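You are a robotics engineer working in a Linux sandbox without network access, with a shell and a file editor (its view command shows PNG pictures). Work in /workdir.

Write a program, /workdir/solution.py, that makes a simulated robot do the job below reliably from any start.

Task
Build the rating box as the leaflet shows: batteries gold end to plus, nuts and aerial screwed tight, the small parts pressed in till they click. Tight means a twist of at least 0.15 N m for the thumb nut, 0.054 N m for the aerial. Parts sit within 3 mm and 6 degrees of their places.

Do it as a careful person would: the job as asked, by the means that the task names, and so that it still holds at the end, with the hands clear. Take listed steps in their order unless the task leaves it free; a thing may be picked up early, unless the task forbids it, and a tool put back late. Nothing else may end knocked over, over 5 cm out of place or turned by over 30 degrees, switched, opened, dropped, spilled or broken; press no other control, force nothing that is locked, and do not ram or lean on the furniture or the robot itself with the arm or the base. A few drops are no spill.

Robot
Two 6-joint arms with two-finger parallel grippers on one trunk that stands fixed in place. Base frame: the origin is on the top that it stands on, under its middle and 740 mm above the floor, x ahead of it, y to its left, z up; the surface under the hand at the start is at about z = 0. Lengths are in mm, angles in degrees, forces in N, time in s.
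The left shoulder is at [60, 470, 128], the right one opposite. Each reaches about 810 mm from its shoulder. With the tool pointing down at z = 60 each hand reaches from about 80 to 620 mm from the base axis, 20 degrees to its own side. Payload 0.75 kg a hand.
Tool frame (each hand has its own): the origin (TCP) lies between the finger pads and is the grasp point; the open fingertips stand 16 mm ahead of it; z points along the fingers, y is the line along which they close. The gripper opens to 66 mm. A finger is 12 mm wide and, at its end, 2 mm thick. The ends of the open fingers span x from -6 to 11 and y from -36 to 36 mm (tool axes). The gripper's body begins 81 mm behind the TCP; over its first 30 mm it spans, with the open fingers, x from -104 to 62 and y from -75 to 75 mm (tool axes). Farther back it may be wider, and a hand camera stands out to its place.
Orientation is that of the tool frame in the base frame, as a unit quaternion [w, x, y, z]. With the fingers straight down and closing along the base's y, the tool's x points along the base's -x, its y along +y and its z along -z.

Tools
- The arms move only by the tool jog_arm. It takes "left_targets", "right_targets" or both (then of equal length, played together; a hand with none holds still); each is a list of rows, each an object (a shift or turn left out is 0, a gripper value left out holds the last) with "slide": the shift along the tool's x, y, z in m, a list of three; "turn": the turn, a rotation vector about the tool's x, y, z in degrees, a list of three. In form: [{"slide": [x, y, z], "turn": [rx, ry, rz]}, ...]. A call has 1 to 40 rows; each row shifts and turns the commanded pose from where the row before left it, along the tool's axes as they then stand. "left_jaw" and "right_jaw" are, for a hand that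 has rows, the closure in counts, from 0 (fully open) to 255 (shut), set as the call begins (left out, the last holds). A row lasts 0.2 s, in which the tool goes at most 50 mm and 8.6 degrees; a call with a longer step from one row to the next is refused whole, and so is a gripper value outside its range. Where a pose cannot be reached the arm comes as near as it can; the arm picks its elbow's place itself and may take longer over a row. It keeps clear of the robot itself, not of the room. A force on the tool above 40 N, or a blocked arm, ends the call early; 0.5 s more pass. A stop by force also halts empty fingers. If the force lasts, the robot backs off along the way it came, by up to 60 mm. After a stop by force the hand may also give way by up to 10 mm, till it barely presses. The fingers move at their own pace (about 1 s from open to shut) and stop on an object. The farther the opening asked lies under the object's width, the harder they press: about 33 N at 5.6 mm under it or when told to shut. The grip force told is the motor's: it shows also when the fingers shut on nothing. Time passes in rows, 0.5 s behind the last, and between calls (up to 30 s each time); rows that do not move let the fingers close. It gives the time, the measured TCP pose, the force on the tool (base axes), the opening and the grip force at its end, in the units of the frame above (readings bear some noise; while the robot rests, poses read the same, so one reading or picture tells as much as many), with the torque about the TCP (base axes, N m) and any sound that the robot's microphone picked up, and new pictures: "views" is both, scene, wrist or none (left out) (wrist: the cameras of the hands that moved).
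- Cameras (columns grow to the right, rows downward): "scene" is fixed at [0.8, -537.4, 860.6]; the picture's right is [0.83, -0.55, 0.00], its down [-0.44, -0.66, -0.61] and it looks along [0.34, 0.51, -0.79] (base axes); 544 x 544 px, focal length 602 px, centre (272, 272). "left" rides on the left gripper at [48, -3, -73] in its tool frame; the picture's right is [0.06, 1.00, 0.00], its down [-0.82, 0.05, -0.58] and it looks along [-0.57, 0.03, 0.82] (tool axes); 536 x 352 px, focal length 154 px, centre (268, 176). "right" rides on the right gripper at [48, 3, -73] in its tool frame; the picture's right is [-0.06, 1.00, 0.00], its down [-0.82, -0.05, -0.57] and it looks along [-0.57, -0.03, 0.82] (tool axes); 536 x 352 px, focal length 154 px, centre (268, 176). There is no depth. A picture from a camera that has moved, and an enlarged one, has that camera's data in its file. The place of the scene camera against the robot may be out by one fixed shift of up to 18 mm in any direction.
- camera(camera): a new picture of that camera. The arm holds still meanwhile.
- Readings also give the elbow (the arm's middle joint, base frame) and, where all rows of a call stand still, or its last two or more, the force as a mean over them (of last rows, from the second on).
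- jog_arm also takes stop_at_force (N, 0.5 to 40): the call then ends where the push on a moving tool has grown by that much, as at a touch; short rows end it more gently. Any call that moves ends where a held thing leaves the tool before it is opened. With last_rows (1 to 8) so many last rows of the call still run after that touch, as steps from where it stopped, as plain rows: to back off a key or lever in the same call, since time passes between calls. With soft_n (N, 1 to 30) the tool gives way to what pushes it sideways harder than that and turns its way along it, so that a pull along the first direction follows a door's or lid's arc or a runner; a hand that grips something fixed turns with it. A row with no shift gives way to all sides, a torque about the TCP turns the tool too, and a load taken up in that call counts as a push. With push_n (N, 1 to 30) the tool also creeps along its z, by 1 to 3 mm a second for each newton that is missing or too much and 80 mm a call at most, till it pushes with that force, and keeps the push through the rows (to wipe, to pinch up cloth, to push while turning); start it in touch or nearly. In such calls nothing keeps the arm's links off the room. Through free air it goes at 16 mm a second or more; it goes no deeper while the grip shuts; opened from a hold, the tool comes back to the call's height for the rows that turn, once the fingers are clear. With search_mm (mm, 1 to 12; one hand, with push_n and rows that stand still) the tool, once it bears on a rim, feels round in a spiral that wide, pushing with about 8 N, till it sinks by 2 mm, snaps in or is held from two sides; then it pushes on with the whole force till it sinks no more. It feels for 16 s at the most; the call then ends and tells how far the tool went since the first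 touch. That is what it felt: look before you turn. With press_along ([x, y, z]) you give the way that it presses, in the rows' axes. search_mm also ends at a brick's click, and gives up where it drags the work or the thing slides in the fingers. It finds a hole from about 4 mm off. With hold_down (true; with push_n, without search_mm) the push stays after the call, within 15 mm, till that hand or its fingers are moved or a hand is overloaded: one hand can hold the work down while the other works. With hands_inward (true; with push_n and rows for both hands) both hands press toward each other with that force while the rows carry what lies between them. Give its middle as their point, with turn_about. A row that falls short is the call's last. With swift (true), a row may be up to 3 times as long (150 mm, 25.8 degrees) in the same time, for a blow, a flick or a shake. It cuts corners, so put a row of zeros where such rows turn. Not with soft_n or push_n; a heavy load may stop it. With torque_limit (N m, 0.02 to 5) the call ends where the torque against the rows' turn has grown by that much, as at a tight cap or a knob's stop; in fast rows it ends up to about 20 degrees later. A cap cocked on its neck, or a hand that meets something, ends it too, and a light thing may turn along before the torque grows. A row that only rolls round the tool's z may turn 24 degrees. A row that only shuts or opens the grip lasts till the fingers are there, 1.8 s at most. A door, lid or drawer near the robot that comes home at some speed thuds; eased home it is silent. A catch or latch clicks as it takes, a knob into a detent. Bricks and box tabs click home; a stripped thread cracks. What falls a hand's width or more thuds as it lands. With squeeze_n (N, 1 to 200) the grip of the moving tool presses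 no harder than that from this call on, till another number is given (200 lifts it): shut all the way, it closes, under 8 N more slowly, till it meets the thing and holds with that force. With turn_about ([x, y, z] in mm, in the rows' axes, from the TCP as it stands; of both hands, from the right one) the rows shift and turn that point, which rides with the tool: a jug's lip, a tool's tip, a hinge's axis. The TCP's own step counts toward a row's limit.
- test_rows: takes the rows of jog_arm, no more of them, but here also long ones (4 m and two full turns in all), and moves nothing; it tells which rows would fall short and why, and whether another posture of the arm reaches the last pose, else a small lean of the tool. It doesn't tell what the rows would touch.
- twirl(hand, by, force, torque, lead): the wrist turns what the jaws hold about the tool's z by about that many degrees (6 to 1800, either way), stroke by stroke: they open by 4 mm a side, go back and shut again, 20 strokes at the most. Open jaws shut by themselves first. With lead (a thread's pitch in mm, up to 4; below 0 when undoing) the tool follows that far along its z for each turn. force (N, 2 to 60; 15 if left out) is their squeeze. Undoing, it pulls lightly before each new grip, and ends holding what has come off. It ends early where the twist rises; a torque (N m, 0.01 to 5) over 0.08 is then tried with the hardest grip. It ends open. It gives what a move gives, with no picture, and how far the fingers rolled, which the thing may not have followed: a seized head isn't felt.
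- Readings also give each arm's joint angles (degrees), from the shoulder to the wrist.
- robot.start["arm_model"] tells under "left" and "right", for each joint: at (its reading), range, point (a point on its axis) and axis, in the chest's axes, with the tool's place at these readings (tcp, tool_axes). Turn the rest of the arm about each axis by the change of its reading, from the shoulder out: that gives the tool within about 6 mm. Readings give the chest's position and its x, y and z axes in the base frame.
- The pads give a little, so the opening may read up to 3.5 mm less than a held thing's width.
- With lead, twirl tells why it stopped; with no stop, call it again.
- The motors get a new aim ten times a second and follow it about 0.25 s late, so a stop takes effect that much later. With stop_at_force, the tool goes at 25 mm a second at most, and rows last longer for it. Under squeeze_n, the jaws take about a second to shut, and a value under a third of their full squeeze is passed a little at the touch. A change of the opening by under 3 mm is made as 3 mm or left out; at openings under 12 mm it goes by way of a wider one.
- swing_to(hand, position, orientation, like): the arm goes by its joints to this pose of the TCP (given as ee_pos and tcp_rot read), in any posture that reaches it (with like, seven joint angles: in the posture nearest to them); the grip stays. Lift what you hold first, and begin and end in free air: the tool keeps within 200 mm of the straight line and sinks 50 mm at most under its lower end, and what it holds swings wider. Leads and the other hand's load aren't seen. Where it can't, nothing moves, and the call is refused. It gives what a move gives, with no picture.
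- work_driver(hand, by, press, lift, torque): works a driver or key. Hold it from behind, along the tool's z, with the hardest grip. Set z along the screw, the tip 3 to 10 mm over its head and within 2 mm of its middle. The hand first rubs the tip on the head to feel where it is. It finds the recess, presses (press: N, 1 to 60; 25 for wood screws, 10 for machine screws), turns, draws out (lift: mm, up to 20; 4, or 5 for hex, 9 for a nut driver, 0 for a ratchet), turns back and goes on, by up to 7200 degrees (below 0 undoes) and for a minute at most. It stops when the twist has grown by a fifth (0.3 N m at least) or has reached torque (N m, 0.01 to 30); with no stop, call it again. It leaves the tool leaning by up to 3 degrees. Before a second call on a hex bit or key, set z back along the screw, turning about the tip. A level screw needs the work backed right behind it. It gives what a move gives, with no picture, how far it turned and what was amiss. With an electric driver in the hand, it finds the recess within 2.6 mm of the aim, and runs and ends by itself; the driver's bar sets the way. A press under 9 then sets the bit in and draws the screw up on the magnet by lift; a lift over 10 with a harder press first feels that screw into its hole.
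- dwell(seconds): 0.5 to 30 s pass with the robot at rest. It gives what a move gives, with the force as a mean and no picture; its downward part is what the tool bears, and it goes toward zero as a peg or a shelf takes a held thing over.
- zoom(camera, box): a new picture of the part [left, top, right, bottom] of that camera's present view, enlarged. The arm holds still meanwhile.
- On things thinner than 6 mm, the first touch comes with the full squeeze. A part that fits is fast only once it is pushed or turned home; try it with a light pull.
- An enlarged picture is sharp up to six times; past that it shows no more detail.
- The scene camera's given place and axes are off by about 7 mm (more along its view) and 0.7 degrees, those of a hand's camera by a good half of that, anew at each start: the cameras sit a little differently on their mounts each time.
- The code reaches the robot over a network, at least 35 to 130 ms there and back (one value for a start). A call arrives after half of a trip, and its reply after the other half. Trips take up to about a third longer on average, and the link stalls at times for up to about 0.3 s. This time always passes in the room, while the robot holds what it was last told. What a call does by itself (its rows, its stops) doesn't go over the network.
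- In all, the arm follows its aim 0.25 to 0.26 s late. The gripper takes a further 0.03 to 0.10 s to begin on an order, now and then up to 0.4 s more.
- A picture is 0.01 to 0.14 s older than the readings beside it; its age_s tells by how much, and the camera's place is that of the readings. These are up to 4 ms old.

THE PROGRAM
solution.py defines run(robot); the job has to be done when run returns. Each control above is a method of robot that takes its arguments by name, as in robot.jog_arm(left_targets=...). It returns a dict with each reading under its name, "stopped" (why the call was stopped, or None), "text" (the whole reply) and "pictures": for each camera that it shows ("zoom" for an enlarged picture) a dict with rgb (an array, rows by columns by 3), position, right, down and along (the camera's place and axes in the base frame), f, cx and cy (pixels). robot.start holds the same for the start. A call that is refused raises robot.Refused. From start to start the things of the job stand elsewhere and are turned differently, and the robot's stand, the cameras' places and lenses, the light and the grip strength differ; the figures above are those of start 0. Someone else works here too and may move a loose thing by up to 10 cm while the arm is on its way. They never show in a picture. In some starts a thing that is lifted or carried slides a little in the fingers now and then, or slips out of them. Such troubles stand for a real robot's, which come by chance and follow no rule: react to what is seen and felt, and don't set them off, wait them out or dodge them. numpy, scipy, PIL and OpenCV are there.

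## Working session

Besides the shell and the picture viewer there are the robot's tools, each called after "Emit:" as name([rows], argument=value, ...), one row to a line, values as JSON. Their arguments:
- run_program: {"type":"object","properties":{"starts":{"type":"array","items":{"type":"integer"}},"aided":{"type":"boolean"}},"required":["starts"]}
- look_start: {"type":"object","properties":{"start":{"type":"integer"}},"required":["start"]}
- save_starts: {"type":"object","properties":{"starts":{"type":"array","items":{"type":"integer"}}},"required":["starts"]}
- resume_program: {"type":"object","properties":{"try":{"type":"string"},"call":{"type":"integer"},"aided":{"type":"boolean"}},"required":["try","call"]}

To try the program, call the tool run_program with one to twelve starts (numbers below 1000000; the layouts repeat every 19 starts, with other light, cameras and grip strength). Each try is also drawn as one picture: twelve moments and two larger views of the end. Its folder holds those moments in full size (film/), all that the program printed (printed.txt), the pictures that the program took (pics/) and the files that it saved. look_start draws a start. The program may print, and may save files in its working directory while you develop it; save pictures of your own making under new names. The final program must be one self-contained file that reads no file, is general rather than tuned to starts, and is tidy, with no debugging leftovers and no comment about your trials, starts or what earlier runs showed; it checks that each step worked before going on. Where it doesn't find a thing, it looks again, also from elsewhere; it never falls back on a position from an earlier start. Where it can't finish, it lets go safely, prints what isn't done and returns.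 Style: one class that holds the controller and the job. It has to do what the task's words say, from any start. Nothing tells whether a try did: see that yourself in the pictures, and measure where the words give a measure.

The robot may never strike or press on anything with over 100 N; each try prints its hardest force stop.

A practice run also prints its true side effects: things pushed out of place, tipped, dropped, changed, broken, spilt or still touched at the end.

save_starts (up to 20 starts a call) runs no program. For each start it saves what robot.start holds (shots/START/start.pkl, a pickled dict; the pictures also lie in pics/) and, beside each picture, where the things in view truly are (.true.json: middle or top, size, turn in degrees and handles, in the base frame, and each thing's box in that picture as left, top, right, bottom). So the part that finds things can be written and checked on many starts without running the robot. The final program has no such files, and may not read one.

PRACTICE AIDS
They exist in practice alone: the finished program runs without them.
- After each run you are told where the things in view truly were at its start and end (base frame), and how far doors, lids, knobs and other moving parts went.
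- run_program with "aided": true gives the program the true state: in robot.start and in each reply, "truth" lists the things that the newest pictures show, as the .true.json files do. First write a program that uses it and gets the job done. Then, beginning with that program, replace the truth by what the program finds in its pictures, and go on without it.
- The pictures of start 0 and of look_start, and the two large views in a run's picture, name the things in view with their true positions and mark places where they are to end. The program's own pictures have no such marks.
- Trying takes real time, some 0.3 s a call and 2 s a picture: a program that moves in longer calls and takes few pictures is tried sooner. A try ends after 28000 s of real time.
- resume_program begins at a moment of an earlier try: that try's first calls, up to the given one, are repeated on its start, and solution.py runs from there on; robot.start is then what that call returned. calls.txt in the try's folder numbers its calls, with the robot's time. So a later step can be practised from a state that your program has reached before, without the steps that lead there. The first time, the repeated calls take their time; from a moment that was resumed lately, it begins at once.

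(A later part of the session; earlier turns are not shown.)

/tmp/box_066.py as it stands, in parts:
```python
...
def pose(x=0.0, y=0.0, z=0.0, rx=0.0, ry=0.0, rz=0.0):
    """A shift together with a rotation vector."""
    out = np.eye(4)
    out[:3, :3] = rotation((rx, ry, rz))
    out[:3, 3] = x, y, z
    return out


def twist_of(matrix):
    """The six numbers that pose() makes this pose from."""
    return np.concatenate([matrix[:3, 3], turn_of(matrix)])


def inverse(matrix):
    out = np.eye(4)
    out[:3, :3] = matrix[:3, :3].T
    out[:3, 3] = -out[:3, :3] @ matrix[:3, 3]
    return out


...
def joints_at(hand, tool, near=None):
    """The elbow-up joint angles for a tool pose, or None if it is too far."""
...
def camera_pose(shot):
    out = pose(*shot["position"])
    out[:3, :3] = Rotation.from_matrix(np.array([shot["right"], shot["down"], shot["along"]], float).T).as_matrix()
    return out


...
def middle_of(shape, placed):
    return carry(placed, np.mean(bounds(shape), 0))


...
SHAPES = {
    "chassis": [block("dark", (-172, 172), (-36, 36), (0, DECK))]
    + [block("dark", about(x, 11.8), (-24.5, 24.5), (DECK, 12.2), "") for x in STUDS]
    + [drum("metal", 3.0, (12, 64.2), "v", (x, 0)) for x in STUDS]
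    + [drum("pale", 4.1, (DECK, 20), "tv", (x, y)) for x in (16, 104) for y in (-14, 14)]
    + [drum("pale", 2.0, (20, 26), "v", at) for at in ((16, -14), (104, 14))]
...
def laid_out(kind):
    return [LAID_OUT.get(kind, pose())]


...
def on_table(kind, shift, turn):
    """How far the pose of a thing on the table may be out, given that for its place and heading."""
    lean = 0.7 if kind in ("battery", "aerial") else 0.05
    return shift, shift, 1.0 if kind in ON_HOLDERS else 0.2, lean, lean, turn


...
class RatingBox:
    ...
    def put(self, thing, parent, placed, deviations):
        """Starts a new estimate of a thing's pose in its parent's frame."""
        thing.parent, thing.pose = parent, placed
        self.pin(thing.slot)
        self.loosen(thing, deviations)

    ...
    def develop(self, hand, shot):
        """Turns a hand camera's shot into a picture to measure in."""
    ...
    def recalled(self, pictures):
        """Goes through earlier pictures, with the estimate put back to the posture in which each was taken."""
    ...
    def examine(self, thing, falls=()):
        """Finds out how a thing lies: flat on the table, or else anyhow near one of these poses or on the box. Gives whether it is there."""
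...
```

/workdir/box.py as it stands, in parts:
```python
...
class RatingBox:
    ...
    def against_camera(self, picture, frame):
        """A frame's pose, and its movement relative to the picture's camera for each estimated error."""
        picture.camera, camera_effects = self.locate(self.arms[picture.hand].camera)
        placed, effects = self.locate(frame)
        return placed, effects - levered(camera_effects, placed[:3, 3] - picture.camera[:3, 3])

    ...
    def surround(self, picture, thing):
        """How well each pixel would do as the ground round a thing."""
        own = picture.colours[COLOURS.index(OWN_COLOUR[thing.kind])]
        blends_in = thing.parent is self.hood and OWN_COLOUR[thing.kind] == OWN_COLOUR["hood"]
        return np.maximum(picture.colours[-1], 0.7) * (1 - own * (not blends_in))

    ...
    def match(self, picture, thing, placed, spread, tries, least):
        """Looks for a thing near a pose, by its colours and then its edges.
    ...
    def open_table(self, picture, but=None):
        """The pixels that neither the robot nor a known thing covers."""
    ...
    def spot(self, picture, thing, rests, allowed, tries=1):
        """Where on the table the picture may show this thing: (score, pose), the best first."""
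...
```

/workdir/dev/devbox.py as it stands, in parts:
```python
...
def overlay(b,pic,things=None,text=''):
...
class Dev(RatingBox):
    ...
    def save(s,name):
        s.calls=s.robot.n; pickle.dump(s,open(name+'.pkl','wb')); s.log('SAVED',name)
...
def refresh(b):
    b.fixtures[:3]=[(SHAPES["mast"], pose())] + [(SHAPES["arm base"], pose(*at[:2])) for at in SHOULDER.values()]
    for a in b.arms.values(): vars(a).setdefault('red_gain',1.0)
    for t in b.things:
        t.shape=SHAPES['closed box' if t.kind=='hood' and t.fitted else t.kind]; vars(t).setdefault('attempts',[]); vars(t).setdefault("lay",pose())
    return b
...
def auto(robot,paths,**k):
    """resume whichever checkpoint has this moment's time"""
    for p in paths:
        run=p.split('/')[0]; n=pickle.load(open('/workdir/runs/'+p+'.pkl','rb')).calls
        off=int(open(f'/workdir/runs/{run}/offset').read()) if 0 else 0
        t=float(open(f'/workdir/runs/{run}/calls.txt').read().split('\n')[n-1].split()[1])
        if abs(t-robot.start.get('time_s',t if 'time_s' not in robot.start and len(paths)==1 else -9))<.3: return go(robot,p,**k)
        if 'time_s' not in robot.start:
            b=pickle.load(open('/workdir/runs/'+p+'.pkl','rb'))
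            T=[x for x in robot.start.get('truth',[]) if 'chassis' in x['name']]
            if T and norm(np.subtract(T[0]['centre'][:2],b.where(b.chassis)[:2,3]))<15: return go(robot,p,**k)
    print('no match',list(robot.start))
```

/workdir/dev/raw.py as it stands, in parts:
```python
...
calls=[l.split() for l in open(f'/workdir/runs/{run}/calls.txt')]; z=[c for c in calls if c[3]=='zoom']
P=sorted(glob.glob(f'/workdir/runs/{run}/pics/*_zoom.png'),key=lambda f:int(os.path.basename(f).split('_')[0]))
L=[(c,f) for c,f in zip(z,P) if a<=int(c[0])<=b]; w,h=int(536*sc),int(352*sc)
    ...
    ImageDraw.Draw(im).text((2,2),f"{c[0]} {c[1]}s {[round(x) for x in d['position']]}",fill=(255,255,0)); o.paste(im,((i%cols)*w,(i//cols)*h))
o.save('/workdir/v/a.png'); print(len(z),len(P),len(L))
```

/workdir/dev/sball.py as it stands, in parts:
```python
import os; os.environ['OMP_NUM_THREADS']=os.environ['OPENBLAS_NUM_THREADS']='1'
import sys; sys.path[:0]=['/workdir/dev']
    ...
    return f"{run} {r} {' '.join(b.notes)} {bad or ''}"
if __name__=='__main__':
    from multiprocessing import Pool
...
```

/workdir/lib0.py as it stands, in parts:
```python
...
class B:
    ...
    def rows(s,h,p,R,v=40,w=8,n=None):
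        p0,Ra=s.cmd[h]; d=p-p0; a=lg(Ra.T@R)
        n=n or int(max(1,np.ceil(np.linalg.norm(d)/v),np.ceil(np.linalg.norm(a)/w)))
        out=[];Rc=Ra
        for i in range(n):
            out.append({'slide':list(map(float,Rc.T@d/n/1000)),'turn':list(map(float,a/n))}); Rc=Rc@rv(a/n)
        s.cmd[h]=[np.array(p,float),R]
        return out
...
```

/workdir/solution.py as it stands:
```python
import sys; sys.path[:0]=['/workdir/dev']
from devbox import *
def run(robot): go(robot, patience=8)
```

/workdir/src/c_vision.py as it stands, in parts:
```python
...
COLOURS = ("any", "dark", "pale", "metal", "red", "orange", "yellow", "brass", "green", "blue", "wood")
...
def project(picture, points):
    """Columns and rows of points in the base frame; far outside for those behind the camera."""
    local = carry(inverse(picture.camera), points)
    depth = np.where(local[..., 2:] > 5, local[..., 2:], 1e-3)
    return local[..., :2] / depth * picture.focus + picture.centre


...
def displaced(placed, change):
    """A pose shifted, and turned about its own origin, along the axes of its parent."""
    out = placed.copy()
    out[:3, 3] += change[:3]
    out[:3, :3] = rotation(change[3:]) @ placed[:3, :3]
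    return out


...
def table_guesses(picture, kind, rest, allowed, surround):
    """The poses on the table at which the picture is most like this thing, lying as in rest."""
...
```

Emit:
run_program(starts=[92,95,90,93], aided=true)

```text
start 92: the program ran to its end; ended at 1639 s after 695 calls; force stops 0; side effects: none; picture: runs/070_start92/film.png
truly, at the start (base frame, mm): rating box chassis middle [265.0, 20.0, 33.0], turned -90.0 degrees; circuit board middle [167.0, 269.0, 22.0], turned -61.0 degrees; rating box hood middle [379.0, -244.0, 28.0], turned 91.0 degrees; battery middle [399.0, 282.0, 15.0], turned -68.0 degrees; battery middle [446.0, 300.0, 15.0], turned -68.0 degrees; radio module middle [362.0, -20.0, 8.0], turned -154.0 degrees; buzzer middle [274.0, 296.0, 8.0], turned -129.0 degrees; thumb nut middle [194.0, 27.0, 9.0], turned 48.0 degrees; thumb nut middle [185.0, -101.0, 9.0], turned -171.0 degrees; red push button middle [111.0, -239.0, 12.0], turned 150.0 degrees; orange push button middle [273.0, -309.0, 12.0], turned -16.0 degrees; yellow push button middle [166.0, -260.0, 12.0], turned -116.0 degrees; green push button middle [304.0, -244.0, 12.0], turned 48.0 degrees; blue push button middle [205.0, -190.0, 12.0], turned -49.0 degrees; volume knob middle [427.0, 84.0, 9.0], turned 142.0 degrees; lamp lens middle [146.0, -9.0, 10.0], turned -58.0 degrees
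truly, at the end (base frame, mm): rating box chassis middle [264.0, 19.0, 33.0], turned -90.0 degrees; rating box hood middle [264.0, 18.0, 37.0], turned -90.0 degrees; battery middle [264.0, 127.0, 21.0], turned -90.0 degrees; battery middle [264.0, 63.0, 21.0], turned -91.0 degrees; radio module middle [263.0, -16.0, 31.0], turned -90.0 degrees; buzzer middle [263.0, -68.0, 31.0], turned 140.0 degrees; thumb nut middle [264.0, 171.0, 62.0], turned -142.0 degrees; thumb nut middle [263.0, -133.0, 62.0], turned -141.0 degrees; red push button middle [268.0, 92.0, 54.0], turned 96.0 degrees; orange push button middle [268.0, 57.0, 54.0], turned 79.0 degrees; yellow push button middle [268.0, 22.0, 54.0], turned -101.0 degrees; green push button middle [268.0, -13.0, 54.0], turned 91.0 degrees; blue push button middle [267.0, -48.0, 54.0], turned 10.0 degrees; volume knob middle [268.0, 131.0, 62.0], turned -119.0 degrees; lamp lens middle [267.0, -80.0, 58.0], turned 165.0 degrees; aerial middle [267.0, -104.0, 90.0], turned 95.0 degrees
The rating box is built.

start 95: the program ran to its end; ended at 1607 s after 730 calls; force stops 0; side effects: none; picture: runs/070_start95/film.png
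truly, at the start (base frame, mm): rating box chassis middle [363.0, 20.0, 33.0], turned -83.0 degrees; circuit board middle [309.0, 278.0, 22.0], turned -78.0 degrees; rating box hood middle [491.0, 26.0, 28.0], turned -88.0 degrees; battery middle [385.0, 309.0, 15.0], turned -77.0 degrees; battery middle [434.0, 320.0, 15.0], turned -77.0 degrees; radio module middle [129.0, 310.0, 8.0], turned -27.0 degrees; buzzer middle [198.0, 73.0, 8.0], turned -68.0 degrees; thumb nut middle [132.0, 98.0, 9.0], turned 162.0 degrees; thumb nut middle [186.0, 240.0, 9.0], turned -13.0 degrees; red push button middle [260.0, -108.0, 12.0], turned -95.0 degrees; orange push button middle [515.0, -377.0, 12.0], turned 170.0 degrees; yellow push button middle [415.0, -296.0, 12.0], turned 139.0 degrees; green push button middle [222.0, -285.0, 12.0], turned 146.0 degrees; blue push button middle [436.0, -383.0, 12.0], turned 160.0 degrees; volume knob middle [228.0, -176.0, 9.0], turned -62.0 degrees; lamp lens middle [249.0, 43.0, 10.0], turned -14.0 degrees
truly, at the end (base frame, mm): rating box chassis middle [362.0, 20.0, 33.0], turned -82.0 degrees; circuit board middle [370.0, -40.0, 24.0], turned -82.0 degrees; rating box hood middle [362.0, 20.0, 37.0], turned -82.0 degrees; battery middle [348.0, 127.0, 21.0], turned -82.0 degrees; buzzer middle [373.0, -68.0, 31.0], turned -91.0 degrees; thumb nut middle [382.0, -131.0, 62.0], turned 105.0 degrees; thumb nut middle [342.0, 170.0, 62.0], turned -43.0 degrees; red push button middle [356.0, 94.0, 54.0], turned -87.0 degrees; orange push button middle [361.0, 59.0, 54.0], turned -155.0 degrees; yellow push button middle [365.0, 24.0, 54.0], turned -164.0 degrees; green push button middle [370.0, -10.0, 54.0], turned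 92.0 degrees; blue push button middle [375.0, -45.0, 54.0], turned -132.0 degrees; volume knob middle [351.0, 132.0, 62.0], turned -89.0 degrees; lamp lens middle [379.0, -77.0, 58.0], turned 128.0 degrees; aerial middle [382.0, -101.0, 90.0], turned 78.0 degrees; board rest middle [309.0, 278.0, 9.0], turned -78.0 degrees
radio: the radio is not where it was
lens: the right camera does not show the lens
The rating box is built.

start 90: the program ran to its end; ended at 1949 s after 845 calls; force stops 0; side effects: none; picture: runs/070_start90/film.png
truly, at the start (base frame, mm): rating box chassis middle [362.0, 137.0, 33.0], turned -88.0 degrees; circuit board middle [207.0, 428.0, 22.0], turned -95.0 degrees; rating box hood middle [485.0, 165.0, 28.0], turned 89.0 degrees; battery middle [426.0, 419.0, 15.0], turned -119.0 degrees; battery middle [469.0, 395.0, 15.0], turned -119.0 degrees; radio module middle [191.0, 107.0, 8.0], turned 126.0 degrees; buzzer middle [109.0, 41.0, 8.0], turned -12.0 degrees; thumb nut middle [85.0, 182.0, 9.0], turned -146.0 degrees; thumb nut middle [250.0, 17.0, 9.0], turned -140.0 degrees; red push button middle [208.0, -289.0, 12.0], turned -73.0 degrees; orange push button middle [384.0, -112.0, 12.0], turned 6.0 degrees; yellow push button middle [539.0, -166.0, 12.0], turned -146.0 degrees; green push button middle [466.0, -160.0, 12.0], turned -98.0 degrees; blue push button middle [326.0, -79.0, 12.0], turned 165.0 degrees; volume knob middle [105.0, -61.0, 9.0], turned 140.0 degrees; lamp lens middle [273.0, -51.0, 10.0], turned 105.0 degrees
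truly, at the end (base frame, mm): rating box chassis middle [358.0, 138.0, 33.0], turned -88.0 degrees; circuit board middle [360.0, 79.0, 24.0], turned -88.0 degrees; rating box hood middle [358.0, 138.0, 37.0], turned -88.0 degrees; battery middle [354.0, 246.0, 21.0], turned -88.0 degrees; thumb nut middle [364.0, -14.0, 62.0], turned 14.0 degrees; red push button middle [359.0, 212.0, 54.0], turned -36.0 degrees; orange push button middle [360.0, 177.0, 54.0], turned -31.0 degrees; yellow push button middle [361.0, 142.0, 54.0], turned -85.0 degrees; green push button middle [363.0, 107.0, 54.0], turned 20.0 degrees; blue push button middle [364.0, 73.0, 54.0], turned 178.0 degrees; volume knob middle [357.0, 251.0, 62.0], turned 173.0 degrees; lamp lens middle [365.0, 41.0, 58.0], turned 137.0 degrees; aerial middle [366.0, 17.0, 91.0], turned -36.0 degrees; board rest middle [206.0, 428.0, 9.0], turned -95.0 degrees; module holder middle [255.0, 250.0, 6.0], turned -90.0 degrees; cell cradle middle [446.0, 408.0, 5.0], turned -119.0 degrees
radio: the radio is not where it was
yellow: the yellow slipped out of the fingers
The rating box is built.

start 93: the program ran to its end; ended at 2510 s after 1053 calls; force stops 0; side effects: none; picture: runs/070_start93/film.png
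truly, at the start (base frame, mm): rating box chassis middle [359.0, 139.0, 33.0], turned -101.0 degrees; circuit board middle [275.0, 411.0, 22.0], turned -77.0 degrees; rating box hood middle [480.0, 79.0, 28.0], turned -90.0 degrees; battery middle [391.0, 404.0, 15.0], turned -83.0 degrees; battery middle [440.0, 410.0, 15.0], turned -83.0 degrees; radio module middle [201.0, 344.0, 8.0], turned -122.0 degrees; buzzer middle [296.0, 509.0, 8.0], turned 62.0 degrees; thumb nut middle [202.0, -117.0, 9.0], turned 92.0 degrees; thumb nut middle [338.0, 378.0, 9.0], turned -90.0 degrees; red push button middle [188.0, -328.0, 12.0], turned -113.0 degrees; orange push button middle [561.0, -127.0, 12.0], turned -121.0 degrees; yellow push button middle [247.0, -236.0, 12.0], turned 115.0 degrees; green push button middle [395.0, -293.0, 12.0], turned 128.0 degrees; blue push button middle [180.0, -47.0, 12.0], turned 79.0 degrees; volume knob middle [271.0, -162.0, 9.0], turned 141.0 degrees; lamp lens middle [247.0, 86.0, 10.0], turned -68.0 degrees
truly, at the end (base frame, mm): rating box chassis middle [356.0, 138.0, 33.0], turned -102.0 degrees; circuit board middle [344.0, 80.0, 24.0], turned -102.0 degrees; rating box hood middle [356.0, 138.0, 37.0], turned -102.0 degrees; battery middle [378.0, 244.0, 21.0], turned -101.0 degrees; battery middle [365.0, 181.0, 21.0], turned -102.0 degrees; radio module middle [348.0, 104.0, 31.0], turned -102.0 degrees; buzzer middle [338.0, 52.0, 31.0], turned -11.0 degrees; thumb nut middle [326.0, -11.0, 62.0], turned -55.0 degrees; thumb nut middle [387.0, 287.0, 62.0], turned 133.0 degrees; red push button middle [375.0, 210.0, 54.0], turned -139.0 degrees; orange push button middle [368.0, 176.0, 54.0], turned -74.0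 degrees; yellow push button middle [361.0, 141.0, 54.0], turned -179.0 degrees; green push button middle [354.0, 107.0, 54.0], turned 90.0 degrees; blue push button middle [347.0, 73.0, 54.0], turned 66.0 degrees; volume knob middle [383.0, 248.0, 62.0], turned 117.0 degrees; lamp lens middle [340.0, 41.0, 58.0], turned -129.0 degrees
radio: the radio slipped out of the fingers
lens: the left hand missed the lens
lens: the lens slipped out of the fingers
aerial: a pose is out of reach
The rating box is built.
```

```bash
cd /workdir; cp /tmp/box_066.py solution.py; cat > dev/lens.py <<'E'
import os; os.environ['OMP_NUM_THREADS']=os.environ['OPENBLAS_NUM_THREADS']='1'
import sys; sys.path[:0]=['/workdir/dev']
from devbox import *
import glob, json
def shots(run):
    calls=[l.split() for l in open(f'/workdir/runs/{run}/calls.txt')]; z=[int(c[0]) for c in calls if c[3]=='zoom']
    P=sorted(glob.glob(f'/workdir/runs/{run}/pics/*_zoom.png'),key=lambda f:int(os.path.basename(f).split('_')[0]))
    return dict(zip(z,P))
class Off(RatingBox):
    def pic(s,f,hand,opening=65.9):
        d=json.load(open(f[:-3]+'json')); d['rgb']=np.array(Image.open(f).convert('RGB')); arm=s.arms[hand]
        arm.q=joints_at(hand,camera_pose(d)@inverse(arm.given_mount)); arm.opening=opening
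        return s.develop(hand,d)
    def close_views(s,thing): return [s.pic(*v) for v in s.views]
    def sightings(s,pictures,wanted,astray,tries):
        r=super().sightings(pictures,wanted,astray,tries); o={}
        for a,k,p in r: o.setdefault((round(math.degrees(math.acos(np.clip(p[2,2],-1,1)))),tuple((middle_of(SHAPES[k],p)/(30,30,20)).round())),(round(float(a),2),middle_of(SHAPES[k],p).round().astype(int).tolist()))
        print(' SIGHT',[(v[0],k[0],v[1]) for k,v in o.items()][:5]); return r
    def weigh(s,pictures,th):
        t0=th.pose[2,2]; r=super().weigh(pictures,th); deg=lambda c:round(math.degrees(math.acos(np.clip(c,-1,1))))
        print(' WEIGH',deg(t0),'->',middle_of(th.shape,th.pose).round(),deg(th.pose[2,2]),round(r,2))
        for p in s.recalled(pictures): s.ims.append(overlay(s,p,[th],f'{r:.2f}'))
        return r
def load(path):
    b=pickle.load(open(f'/workdir/runs/{path}.pkl','rb')); b.__class__=Off; b.ims=[]; return refresh(b)
if __name__=='__main__':
    S=shots('069_start92'); ims=[]
    for views,at in ((((599,'left'),(602,'right')),(150,40)),(((710,'right'),(712,'right')),(505,-390)),(((788,'right'),(790,'right')),(505,-390))):
        b=load('070_start92/done13'); b.views=[(S[c],h) for c,h in views]; th=[t for t in b.things if t.kind=='lens'][0]
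        b.put(th,None,pose(*at,0)@laid_out('lens')[0],on_table('lens',8,5)); print(views,b.examine(th),None if th.pose is None else twist_of(th.pose).round())
        ims+=b.ims
    o=Image.new('RGB',(4*360,-(-len(ims)//4)*300))
    for i,im in enumerate(ims): o.paste(im.crop((178,70,358,220)).resize((360,300)),(i%4*360,i//4*300))
    if ims: o.save('/workdir/v/a.png')
E
python dev/lens.py; sed -n '/^def pattern_in/,/^def edge_offsets/p' src/c_vision.py
```

```text
 SIGHT [(0.8, 48, [147, 69, 9]), (0.76, 130, [148, 70, 11]), (0.65, 0, [148, 68, 10]), (0.63, 90, [149, 65, 8]), (0.56, 180, [149, 63, 10])]
 WEIGH 48 -> [147.  70.   9.] 47 0.67
((599, 'left'), (602, 'right')) True [143.  76.   2.  24.  43. -56.]
 SIGHT [(0.7, 130, [511, -391, 11]), (0.68, 48, [511, -395, 9]), (0.58, 0, [509, -395, 10]), (0.54, 180, [508, -398, 10]), (0.49, 90, [512, -393, 8])]
((710, 'right'), (712, 'right')) False None
 SIGHT [(0.68, 48, [511, -395, 9]), (0.67, 90, [510, -397, 8]), (0.66, 130, [510, -396, 11]), (0.6, 0, [509, -395, 10]), (0.54, 180, [508, -398, 10])]
((788, 'right'), (790, 'right')) False None
def pattern_in(picture, shape, placed):
    """The pattern of a shape as this picture would show it, or None if it is out of view."""
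    box = project(picture, carry(placed, corners(*bounds(shape))))
    size = np.array(picture.free.shape[::-1])
    low, high = np.maximum(box.min(0), -0.1 * size), np.minimum(box.max(0), 1.1 * size)
    if (high - low < 3).any():
        return None
    step = max(math.sqrt(np.prod(high - low)) / (24 if len(shape) < 4 else 70), 1.0)
    columns, rows = np.mgrid[low[0] - 3 * step:high[0] + 3 * step:step, low[1] - 3 * step:high[1] + 3 * step:step]
    rays = rays_through(picture, np.column_stack([columns.ravel(), rows.ravel()]))
    eye = picture.camera[:3, 3]
    depth, solid = first_hit(shape, carry(inverse(placed), eye), rays @ placed[:3, :3])
    hit = np.isfinite(depth).reshape(rows.shape)
    if hit.sum() < 12:
        return None
    depth = np.where(hit, depth.reshape(rows.shape), 0).astype(np.float32)
    depth = np.where(hit, depth, cv2.dilate(depth, np.ones((5, 5))))
    return pattern_of(shape, hit, solid.reshape(rows.shape), eye + rays.reshape(*rows.shape, 3) * depth[..., None])


def likeness(picture, pattern, points, surround):
    """How well the picture shows the pattern at each of these sets of points, from 0 to 1."""
    rows, columns, inside = pixel_at(picture.free, project(picture, points))
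    fits = np.where(pattern.colours < 0, surround[rows, columns], picture.colours[pattern.colours, rows, columns])
    return np.where(inside & picture.free[rows, columns], fits, 0.5) @ pattern.weights


def root_of(spread):
    values, vectors = np.linalg.eigh(spread)
    return vectors * np.sqrt(np.maximum(values, 0))


def likeness_after(picture, pattern, origin, changes, surround):
    turns = Rotation.from_rotvec(changes[:, 3:], degrees=True).as_matrix()
    return likeness(picture, pattern, (pattern.points - origin) @ turns.transpose(0, 2, 1) + origin + changes[:, None, :3], surround)


def best_change(picture, pattern, origin, spread, surround, chance):
    """The likeliest displacement of a pattern within a covariance, by narrowing down random draws."""
    scale = root_of(spread)
    middle, width = np.zeros(6), 1.2 * np.eye(6)
    for count in (500, 250, 200, 150, 100):
        draws = np.clip(np.vstack([middle, middle + chance.standard_normal((count, 6)) @ width.T]), -3.2, 3.2)
        scores = likeness_after(picture, pattern, origin, draws @ scale.T, surround)
        best = np.argsort(0.002 * (draws ** 2).sum(1) - scores)[:16]
        middle = draws[best[0]]
        width = np.linalg.cholesky(0.9 * np.cov(draws[best].T) + 0.06 * width @ width.T)
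    return scale @ middle, scores[best[0]]


def edge_offsets(picture, points, directions, reach):
```

```bash
cd /workdir; cat > /tmp/l2.py <<'E'
import sys; sys.path[:0]=['/workdir/dev']
from lens import *
S=shots('069_start92'); rows=[]
for c,h,at in ((599,'left',(148,68)),(602,'right',(148,68)),(710,'right',(509,-395)),(712,'right',(509,-395))):
    b=load('070_start92/done13'); th=[t for t in b.things if t.kind=='lens'][0]; th.pose=None
    p=b.pic(S[c],h); allowed=b.open_table(p)
    G=table_guesses(p,'lens',laid_out('lens')[0],allowed,b.surround(p,th)); print(c,'guesses',[g[0][:3,3].round() for g in G])
    print('  spot',[(round(a,2),q[:3,3].round()) for a,q in b.spot(p,th,laid_out('lens'),allowed,8)])
    b.put(th,None,pose(*at,0)@laid_out('lens')[0],LYING_FLAT); W,ef=b.against_camera(p,th)
    f=b.match(p,th,W,ef@b.covariance@ef.T,16,.3); print('  match',round(f.score,2),round(f.share,2),f.change.round(1) if hasattr(f,'change') else None)
    if hasattr(f,'change'): th.pose=displaced(W,f.change)
    x,y=np.rint(project(p,middle_of(th.shape,th.pose))).astype(int); crop=lambda im:cv2.resize(im[y-55:y+55,x-55:x+55],(275,275))
    g=lambda m:np.dstack([(255*m).astype(np.uint8)]*3)
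    rows.append(np.hstack([crop(p.rgb.clip(0,255).astype(np.uint8)),crop(np.array(overlay(b,p,[th])))]+[crop(g(p.colours[COLOURS.index(n)])) for n in('pale','dark')]+[crop(g(b.surround(p,th)))]))
Image.fromarray(np.vstack(rows)).save('/workdir/v/a.png')
E
python /tmp/l2.py; sed -n '/^def pattern_of/,/^def pattern_in/p' src/c_vision.py
```

```text
599 guesses [array([149.,  63.,  20.])]
  spot [(np.float64(0.57), array([150.,  62.,  20.]))]
  match 0.74 0.47 [ 2.2 -6.7 -0.5 -0.2  2.2 -0.3]
602 guesses [array([152.,  60.,  20.])]
  spot [(np.float64(0.51), array([150.,  62.,  20.]))]
  match 0.65 0.45 [ 1.2 -2.5 -1.1  3.4 -0.4  0.4]
710 guesses [array([ 506., -399.,   20.])]
  spot [(np.float64(0.53), array([ 506., -399.,   20.]))]
  match 0.79 0.57 [-0.3 -3.2 -5.2  2.4 -7.7 -3. ]
712 guesses [array([ 509., -399.,   20.])]
  spot [(np.float64(0.45), array([ 509., -398.,   20.]))]
  match 0.62 0.33 [ 2.4  2.8 -1.9 -0.6  0.4 -0.5]
def pattern_of(shape, hit, solid, points):
    """Sample points with the colours to expect there, from a grid of rays cast at a shape.

    A fringe of rays that missed is kept too, with the colour index -1.
    """
    fringe = cv2.dilate(hit.astype(np.uint8), np.ones((5, 5))).astype(bool) & ~hit
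    colours = np.where(hit, np.array([COLOURS.index(part.colour) for part in shape])[solid], -1)
    keep = (hit | fringe) & (colours != 0)
    points, colours = points[keep], colours[keep]
    chosen = np.concatenate([np.flatnonzero(colours == colour)[::1 + (colours == colour).sum() // 110]
                             for colour in np.unique(colours)])
    counts = np.bincount(colours + 1)[colours[chosen] + 1]
    weights = counts ** 0.35 / np.bincount(colours[chosen] + 1)[colours[chosen] + 1]
    return SimpleNamespace(points=points[chosen], colours=colours[chosen], weights=weights / weights.sum())


def pattern_from_above(shape, rest):
    """The pattern of a shape that lies in this pose, as seen from straight above."""
    box = carry(rest, corners(*bounds(shape)))
    step = max(np.sqrt(np.ptp(box[:, 0]) * np.ptp(box[:, 1])) / 60, 1.6)
    low, high = box.min(0) - 3 * step, box.max(0) + 3 * step
    xs, ys = np.mgrid[low[0]:high[0]:step, low[1]:high[1]:step]
    origins = np.column_stack([xs.ravel(), ys.ravel(), np.full(xs.size, 500.0)])
    depth, solid = first_hit(shape, carry(inverse(rest), origins), np.tile(-rest[2, :3], (xs.size, 1)))
    hit = np.isfinite(depth).reshape(xs.shape)
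    heights = np.where(hit, 500 - depth.reshape(xs.shape), 0).astype(np.float32)
    heights = np.where(hit, heights, cv2.dilate(heights, np.ones((5, 5))))
    return pattern_of(shape, hit, solid.reshape(xs.shape), np.dstack([xs, ys, heights]))


def pattern_in(picture, shape, placed):
```

View /workdir/v/a.png

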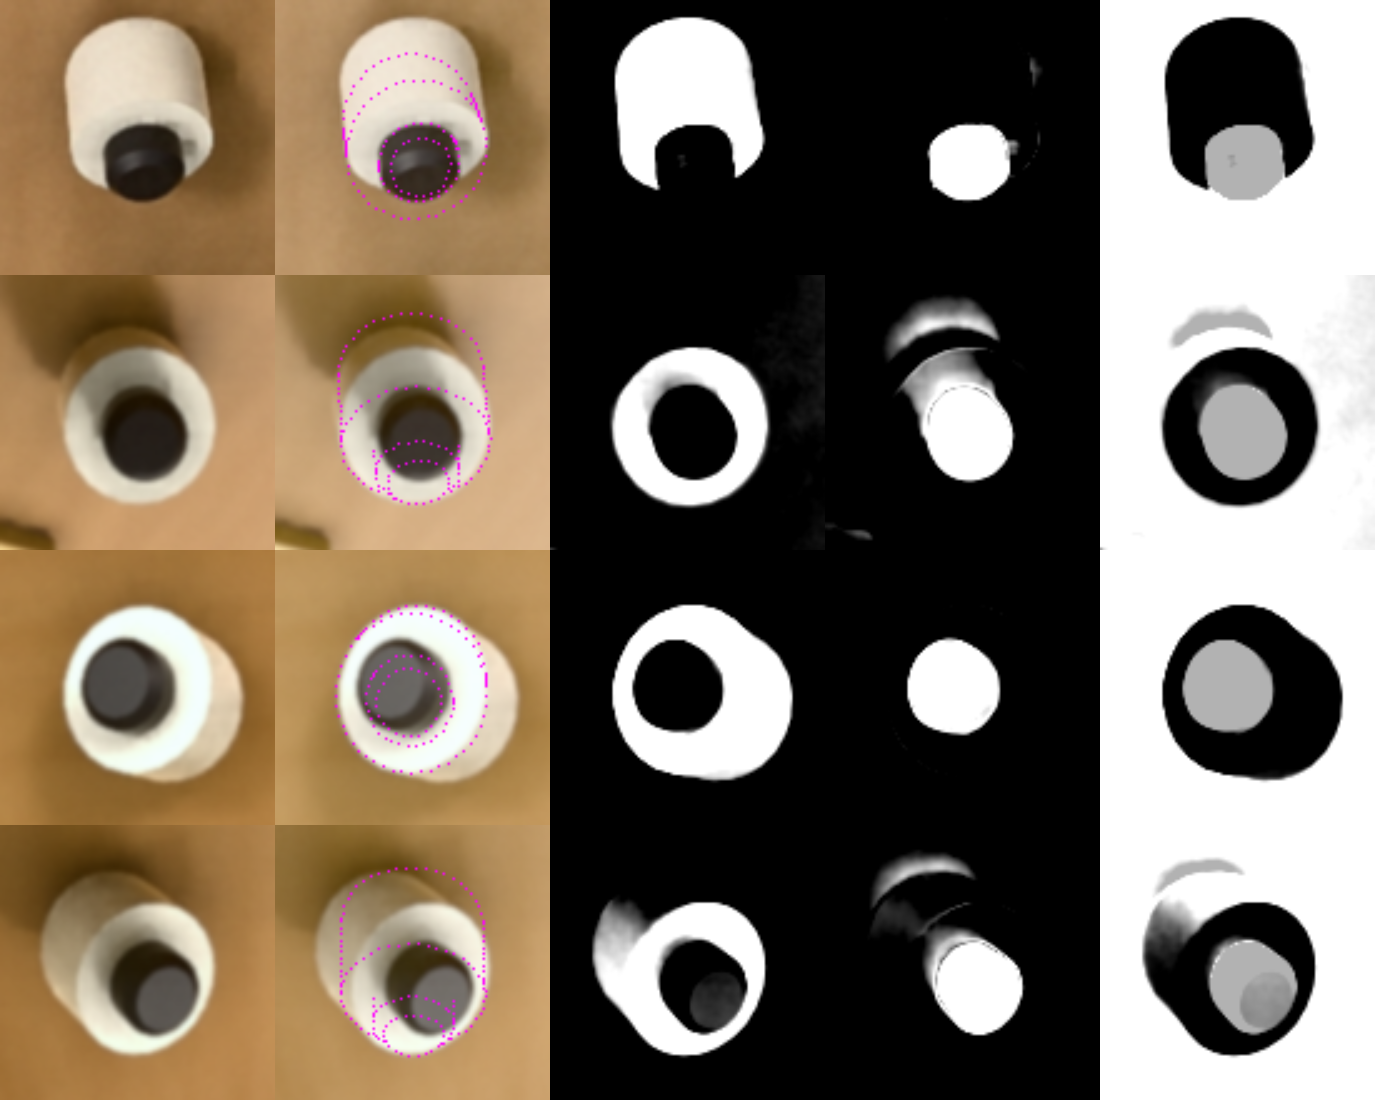

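```bash
cd /workdir; ls; wc -l src/*.py; cmp box.py solution.py && echo same; cat src/f_survey.py
```

```text
__pycache__
ba.pkl
ba.py
box.py
build.sh
c1.pkl
c2.pkl
dev
dev.py
fit0.py
geo0.py
harness.py
kd.pkl
kin.py
lg.sh
lib0.py
mont.py
pics
runs
shots
solution.py
src
src_bak10
src_bak5
src_bak6
src_bak7
src_bak8
src_bak9
start0
t1.py
t2.py
t3.py
t4.py
t5.py
t6.py
v
   199 src/a_head.py
   363 src/b_shapes.py
   300 src/c_vision.py
   321 src/d_class.py
   178 src/e_motion.py
   274 src/f_survey.py
   119 src/g_plan.py
   436 src/h_handle.py
   104 src/i_job.py
  2294 total
same

    # ------------------------------------------------------------ looking round

    def shoot(self, hand, box=None):
        reply = self.robot.zoom(camera=hand, box=box) if box else self.robot.camera(camera=hand)
        return self.develop(hand, next(iter(reply["pictures"].values())))

    def look_at(self, hand, points, margin=8.0, zoom=3.0):
        """An enlarged picture that holds these points with so many mm round them."""
        arm = self.arms[hand]
        whole = SimpleNamespace(camera=self.where(arm.camera), focus=arm.focus, centre=arm.size / 2)
        pixels = np.clip(project(whole, np.vstack([points + shift for shift in corners((-margin,) * 3, (margin,) * 3)])), 0, arm.size)
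        size = arm.size * np.clip((np.ptp(pixels, axis=0) / arm.size).max(), 1 / zoom, 1)
        corner = np.clip((pixels.min(0) + pixels.max(0) - size) / 2, 0, arm.size - size)
        return self.shoot(hand, np.rint([*corner, *(corner + size)]).astype(int).tolist())

    def calibrate(self, hand):
        """Measures where the hand's camera sits, over a plain part of the table."""
        arm = self.arms[hand]
        for x, y, yaw in ((200, 400, 0), (300, 420, -60), (280, 280, 50)):
            self.travel(hand, pointing_down(x, SIDE[hand] * y, 260, SIDE[hand] * yaw))
            pictures = []
            for opening in (10, FULL_OPENING):
                self.set_jaws(hand, opening, rest=3)
                pictures.append((self.shoot(hand, FINGER_BOX), arm.opening))
            arm.camera.pose = arm.given_mount
            if self.measure_mount(pictures[::-1]):
                arm.red_gain = red_gain(pictures[1][0].rgb[:150, 130:-130])
                return
        raise RuntimeError(f"the {hand} camera does not show the fingers clearly")

    def overview(self, hand, x, y, yaw, pitch):
        """A picture from high up."""
        self.travel(hand, pointing_down(x, SIDE[hand] * y, 270, SIDE[hand] * yaw, pitch))
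        return self.shoot(hand, OVERVIEW_BOX)

    def make_out(self, picture, thing):
        """Looks for a large thing anywhere in a picture. Gives the share of its edges that fit the best guess, or 0."""
        guesses = self.spot(picture, thing, laid_out(thing.kind), self.open_table(picture))[:3]
        before, options = self.snapshot(), [(-1.6, 0.0, None)]
        for score, guess in guesses:
            self.put(thing, None, guess, on_table(thing.kind, 30, 5))
            share = score > 0.7 and self.track(picture, thing) or 0.0
            options.append((-score - share, share, self.snapshot()))
            self.restore(before)
        _, share, best = cheapest(options)
        if best is None:
            thing.pose = None
        else:
            self.restore(best)
        picture.camera = self.where(self.arms[picture.hand].camera)
        return share

    def measure_large(self, picture):
        """Measures the hood and the chassis in a picture from high up. Gives a merit to which clean fits add the most."""
        return sum(((self.make_out if thing.pose is None else self.track)(picture, thing) or 0) ** 4
                   for thing in (self.hood, self.chassis) if not self.holder(thing))

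    def find_large(self, pictures):
        """Finds the hood and the chassis. The first fit sways all others, so the pictures are gone through both ways."""
        before, options = self.snapshot(), [(0.0, None)]
        for order in (1, -1):
            merit = sum(self.measure_large(picture) for picture in self.recalled(pictures[::order]))
            if self.chassis.pose is not None and self.hood.pose is not None:
                options.append((-merit, self.snapshot()))
            self.chassis.pose = self.hood.pose = None
            self.restore(before)
        best = cheapest(options)[1]
        if best is not None:
            self.chassis.pose = self.hood.pose = pose()
            self.restore(best)

    def catch_up(self, picture):
        """Looks for the box near where it was, when it may have been pushed along."""
        before = self.snapshot()
        self.loosen(self.chassis, (45, 45, 0, 0, 0, 10))
        if self.track(picture, self.hood if self.hood.fitted else self.chassis, 0.7):
            self.box_adrift = False
        else:
            self.restore(before)

    def recalled(self, pictures):
        """Goes through earlier pictures, with the estimate put back to the posture in which each was taken."""
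        for picture in pictures:
            arm = self.arms[picture.hand]
            now, arm.q = arm.q, picture.q
            self.rattle(picture.hand, 0)
            picture.camera = self.where(arm.camera)
            yield picture
            arm.q = now
            self.rattle(picture.hand, 0)

    def sightings(self, pictures, wanted, astray, tries):
        """Where the pictures, taken together, show the wanted things: (score, kind, pose), the best first."""
        seen = []
        for picture in self.recalled(pictures):
            picture.levels = self.levels(picture)[:None if astray else 1]
            for kind, thing in {thing.kind: thing for thing in wanted}.items():
                for level, (height, allowed) in enumerate(picture.levels):
                    rests = any_rest(kind) if astray else laid_out(kind)
                    rests = [shifted(resting(kind, rest), z=height) for rest in rests] if level else rests
                    seen += [SimpleNamespace(kind=kind, score=score, pose=placed, centre=middle_of(thing.shape, placed), level=level, picture=picture)
                             for score, placed in self.spot(picture, thing, rests, allowed, tries)]
        ranked = []
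        for one in seen:
            alike = [other for other in seen if other.kind == one.kind and norm(other.centre - one.centre) < 24
                     and norm(other.pose[2] - one.pose[2]) < 0.1]
            scores = []
            for picture in pictures:
                allowed = picture.levels[one.level][1]
                rows, columns, inside = pixel_at(allowed, project(picture, one.centre + corners((-12, -12, 0), (12, 12, 0))))
                near = [other.score for other in alike if other.picture is picture]
                if near or (inside & allowed[rows, columns]).all():
                    scores.append(max(near, default=0.55))
            doubts = sum(norm(one.centre - decoy) < 20 for thing in wanted for decoy in thing.decoys)
            ranked.append((0.5 * one.score + 0.5 * np.mean(scores) - 0.05 * doubts, one.kind, one.pose))
        return sorted(ranked, key=lambda each: -each[0])

    def taken(self, thing, placed, astray):
        """Whether another thing is in this place already."""
        centre = middle_of(thing.shape, placed)[None]
        return any(distance_to(other.shape, carry(inverse(self.where(other)), centre))[0] < (16 if not astray else 3 if other.kind in LARGE else 6)
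                   for other in self.known() if other is not thing)

    def sort_out(self, pictures, wanted, astray=False):
        """Gives each wanted thing the free place at which the pictures show it best."""
        for score, kind, placed in self.sightings(pictures, wanted, astray, 1):
            thing = next((each for each in wanted if each.kind == kind and each.pose is None), None)
            if thing is not None and score > (0.55 if kind == "hood" else 0.7) and not self.taken(thing, placed, astray):
                self.put(thing, None, placed, on_table(kind, 8, 5))
        for picture in self.recalled(pictures):
            for thing in wanted:
                if thing.pose is not None and not astray:
                    self.track(picture, thing, 0.7)

    def map_table(self, pictures):
        """Notes where the table is not plain, and finds the leaflet by the part of it that it covers."""
        points = grid_points()
        plain, bare, paper = np.zeros((3, *GRID_SIZE), bool)
        for picture in self.recalled(pictures):
            allowed = self.open_table(picture)
            rough = cv2.morphologyEx(np.log(picture.rgb.mean(2) + 10), cv2.MORPH_GRADIENT, np.ones((5, 5))) > 0.14
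            rows, columns, inside = pixel_at(allowed, project(picture, points))
            wood, pale = (inside & (allowed & (picture.colours[COLOURS.index(name)] > 0.3))[rows, columns] for name in ("wood", "pale"))
            plain |= widened((~wood | rough[rows, columns]).astype(np.uint8), 6) == 0
            bare |= wood & ~pale
            paper |= pale
        self.clutter = ~plain
        foot = leaflet_foot(np.where(bare, -1.0, paper))
        if foot is not None:
            self.fixtures.append((SHAPES["leaflet"], foot @ pose(ry=-LEAFLET_LEAN)))

    def survey(self):
        """Finds all the things on the table."""
        pictures = []
        for views in VIEWS:
            for hand in SIDE:
                pictures += [self.overview(hand, *view) for view in views]
                self.park(hand)
            if self.hood.pose is None:
                self.find_large(pictures)
                if self.hood.pose is None:
                    continue
                self.map_table(pictures)
            else:
                for picture in self.recalled(pictures[-2 * len(views):]):
                    self.measure_large(picture)
            self.sort_out(pictures, [thing for thing in self.things if thing.pose is None])
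            if len(self.known()) == len(self.things):
                break
        if self.hood.pose is None:
            raise RuntimeError("the chassis or the hood is nowhere to be seen")
        for thing in self.known():
            if thing.kind not in ON_HOLDERS:
                self.clutter &= widened(height_map([(thing.shape, thing.pose)]), 24 if thing is self.hood else 16) == 0

    def lose(self, thing, fell=False):
        """Forgets where a thing is, but for the pose at which to begin looking for it."""
        thing.last_pose, thing.fell = self.where(thing), fell
        for arm in self.arms.values():
            if arm.load is thing:
                arm.load = None
        thing.parent = thing.pose = None

    def close_views(self, thing):
        """Pictures of a thing's place from near by and from two sides."""
        centre, size = middle_of(thing.shape, thing.pose), np.ptp(bounds(thing.shape), axis=0).max()
        room, body = self.room(), self.body(FULL_OPENING)
        views = [(hand, pitch, pointing_down(*centre, yaw, pitch) @ pose(x=-12, z=-55 - size / 5))
                 for hand in SIDE for yaw in range(0, 360, 30) for pitch in PITCHES]
        pictures = []
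        for wanted in (0, -32):
            cost, hand, tool = cheapest((self.strain(hand, tool, room, body) + abs(pitch - wanted) / 4, hand, tool) for hand, pitch, tool in views)
            if math.isfinite(cost):
                self.park(OTHER[hand])
                self.travel(hand, tool, opening=FULL_OPENING)
                pictures.append(self.look_at(hand, np.array([centre, centre * (1, 1, 0)]), 15 + size / 2))
        return pictures

    def weigh(self, pictures, thing):
        """Measures a thing in these pictures. Gives how well they show it then."""
        if not any([self.track(picture, thing, 0.5) for picture in self.recalled(pictures)]) or self.taken(thing, thing.pose, True):
            return 0.0
        merits = []
        for picture in self.recalled(pictures):
            placed, effects = self.against_camera(picture, thing)
            fit = self.match(picture, thing, placed, effects @ self.covariance @ effects.T, 3, 0.3)
            merits.append(0.7 if fit is None else (fit.score + fit.share) / 2)
        return np.mean(merits)

    def examine(self, thing, falls=()):
        """Finds out how a thing lies: flat on the table, or else anyhow near one of these poses or on the box. Gives whether it is there."""
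        centre = middle_of(thing.shape, thing.pose)
        pictures = self.close_views(thing)
        thing.pose = None
        heights, flat, askew = self.room()[0], [], {}
        for rank, (score, _, placed) in enumerate(self.sightings(pictures, [thing], True, 8)):
            middle = middle_of(thing.shape, placed)
            near = norm((middle - centre)[:2]) < 45 and not self.taken(thing, placed, True)
            if near and heights[cells_of(middle)] == 0 and score > 0.7:
                flat.append(placed)
            elif thing is self.hood:  # it may bridge other things, where no level guess fits it well
                askew.setdefault(min(rank, 5), placed)
            elif near and heights[cells_of(middle)] > 0 and score > 0.6:
                askew.setdefault(round(3 * placed[2, 2]), placed)
        before, options = self.snapshot(), [(-0.76 if thing is self.hood else -0.66, None)]
        for placed, deviations, handicap in ([(each, LYING_FLAT, 0) for each in flat[:1]]
                                             + [(each, LYING_ANYHOW, 0.05) for each in [*askew.values(), *falls]]):
            self.put(thing, None, placed, deviations)
            options.append((handicap - self.weigh(pictures, thing), self.snapshot()))
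            self.restore(before)
        best = cheapest(options)[1]
        if best is None:
            thing.pose = None
            thing.decoys += [centre] * (not falls)
            return False
        self.restore(best)
        return True

    def look_below(self, thing):
        """Looks for a thing right under where it fell from. Gives whether it is there."""
        middle = middle_of(thing.shape, thing.last_pose)
        lowest = resting(thing.kind, thing.last_pose)[2, 3]
        highest = min(thing.last_pose[2, 3], lowest + self.room()[3][cells_of(middle)] + 14)
        falls = [shifted(thing.last_pose, z=height - thing.last_pose[2, 3]) for height in np.arange(max(highest, lowest), lowest - 6, -12)]
        self.put(thing, None, falls[0], LYING_ANYHOW)
        return self.examine(thing, falls)

    def find(self, thing):
        """Looks for a thing all over the table and the box, first where it last was."""
        def distance(choice):
            hand, (x, y, yaw, pitch) = choice
            middle = carry(pointing_down(x, SIDE[hand] * y, 0, SIDE[hand] * yaw), (5 * pitch - 30, 0, 0))
            return norm(middle[:2] - thing.last_pose[:2, 3]) + abs(yaw)

        fell, thing.fell = thing.fell, False
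        if fell and self.look_below(thing):
            return
        pictures = []
        for hand, view in sorted(((hand, view) for hand in SIDE for views in VIEWS for view in views), key=distance):
            self.park(OTHER[hand])
            pictures.append(self.overview(hand, *view))
            if self.box_adrift:
                self.catch_up(pictures[-1])
            else:
                self.measure_large(pictures[-1])
            if thing.pose is not None and not self.box_adrift:
                return
            if thing is not self.chassis and len(pictures) % 3 == 0:
                self.sort_out(pictures[-6:], [thing], True)
                if thing.pose is not None and self.examine(thing):
                    return
        thing.decoys, thing.fell = [], thing.kind in ("hood", "board")
        raise RuntimeError(f"the {thing.kind} is nowhere to be seen")
```

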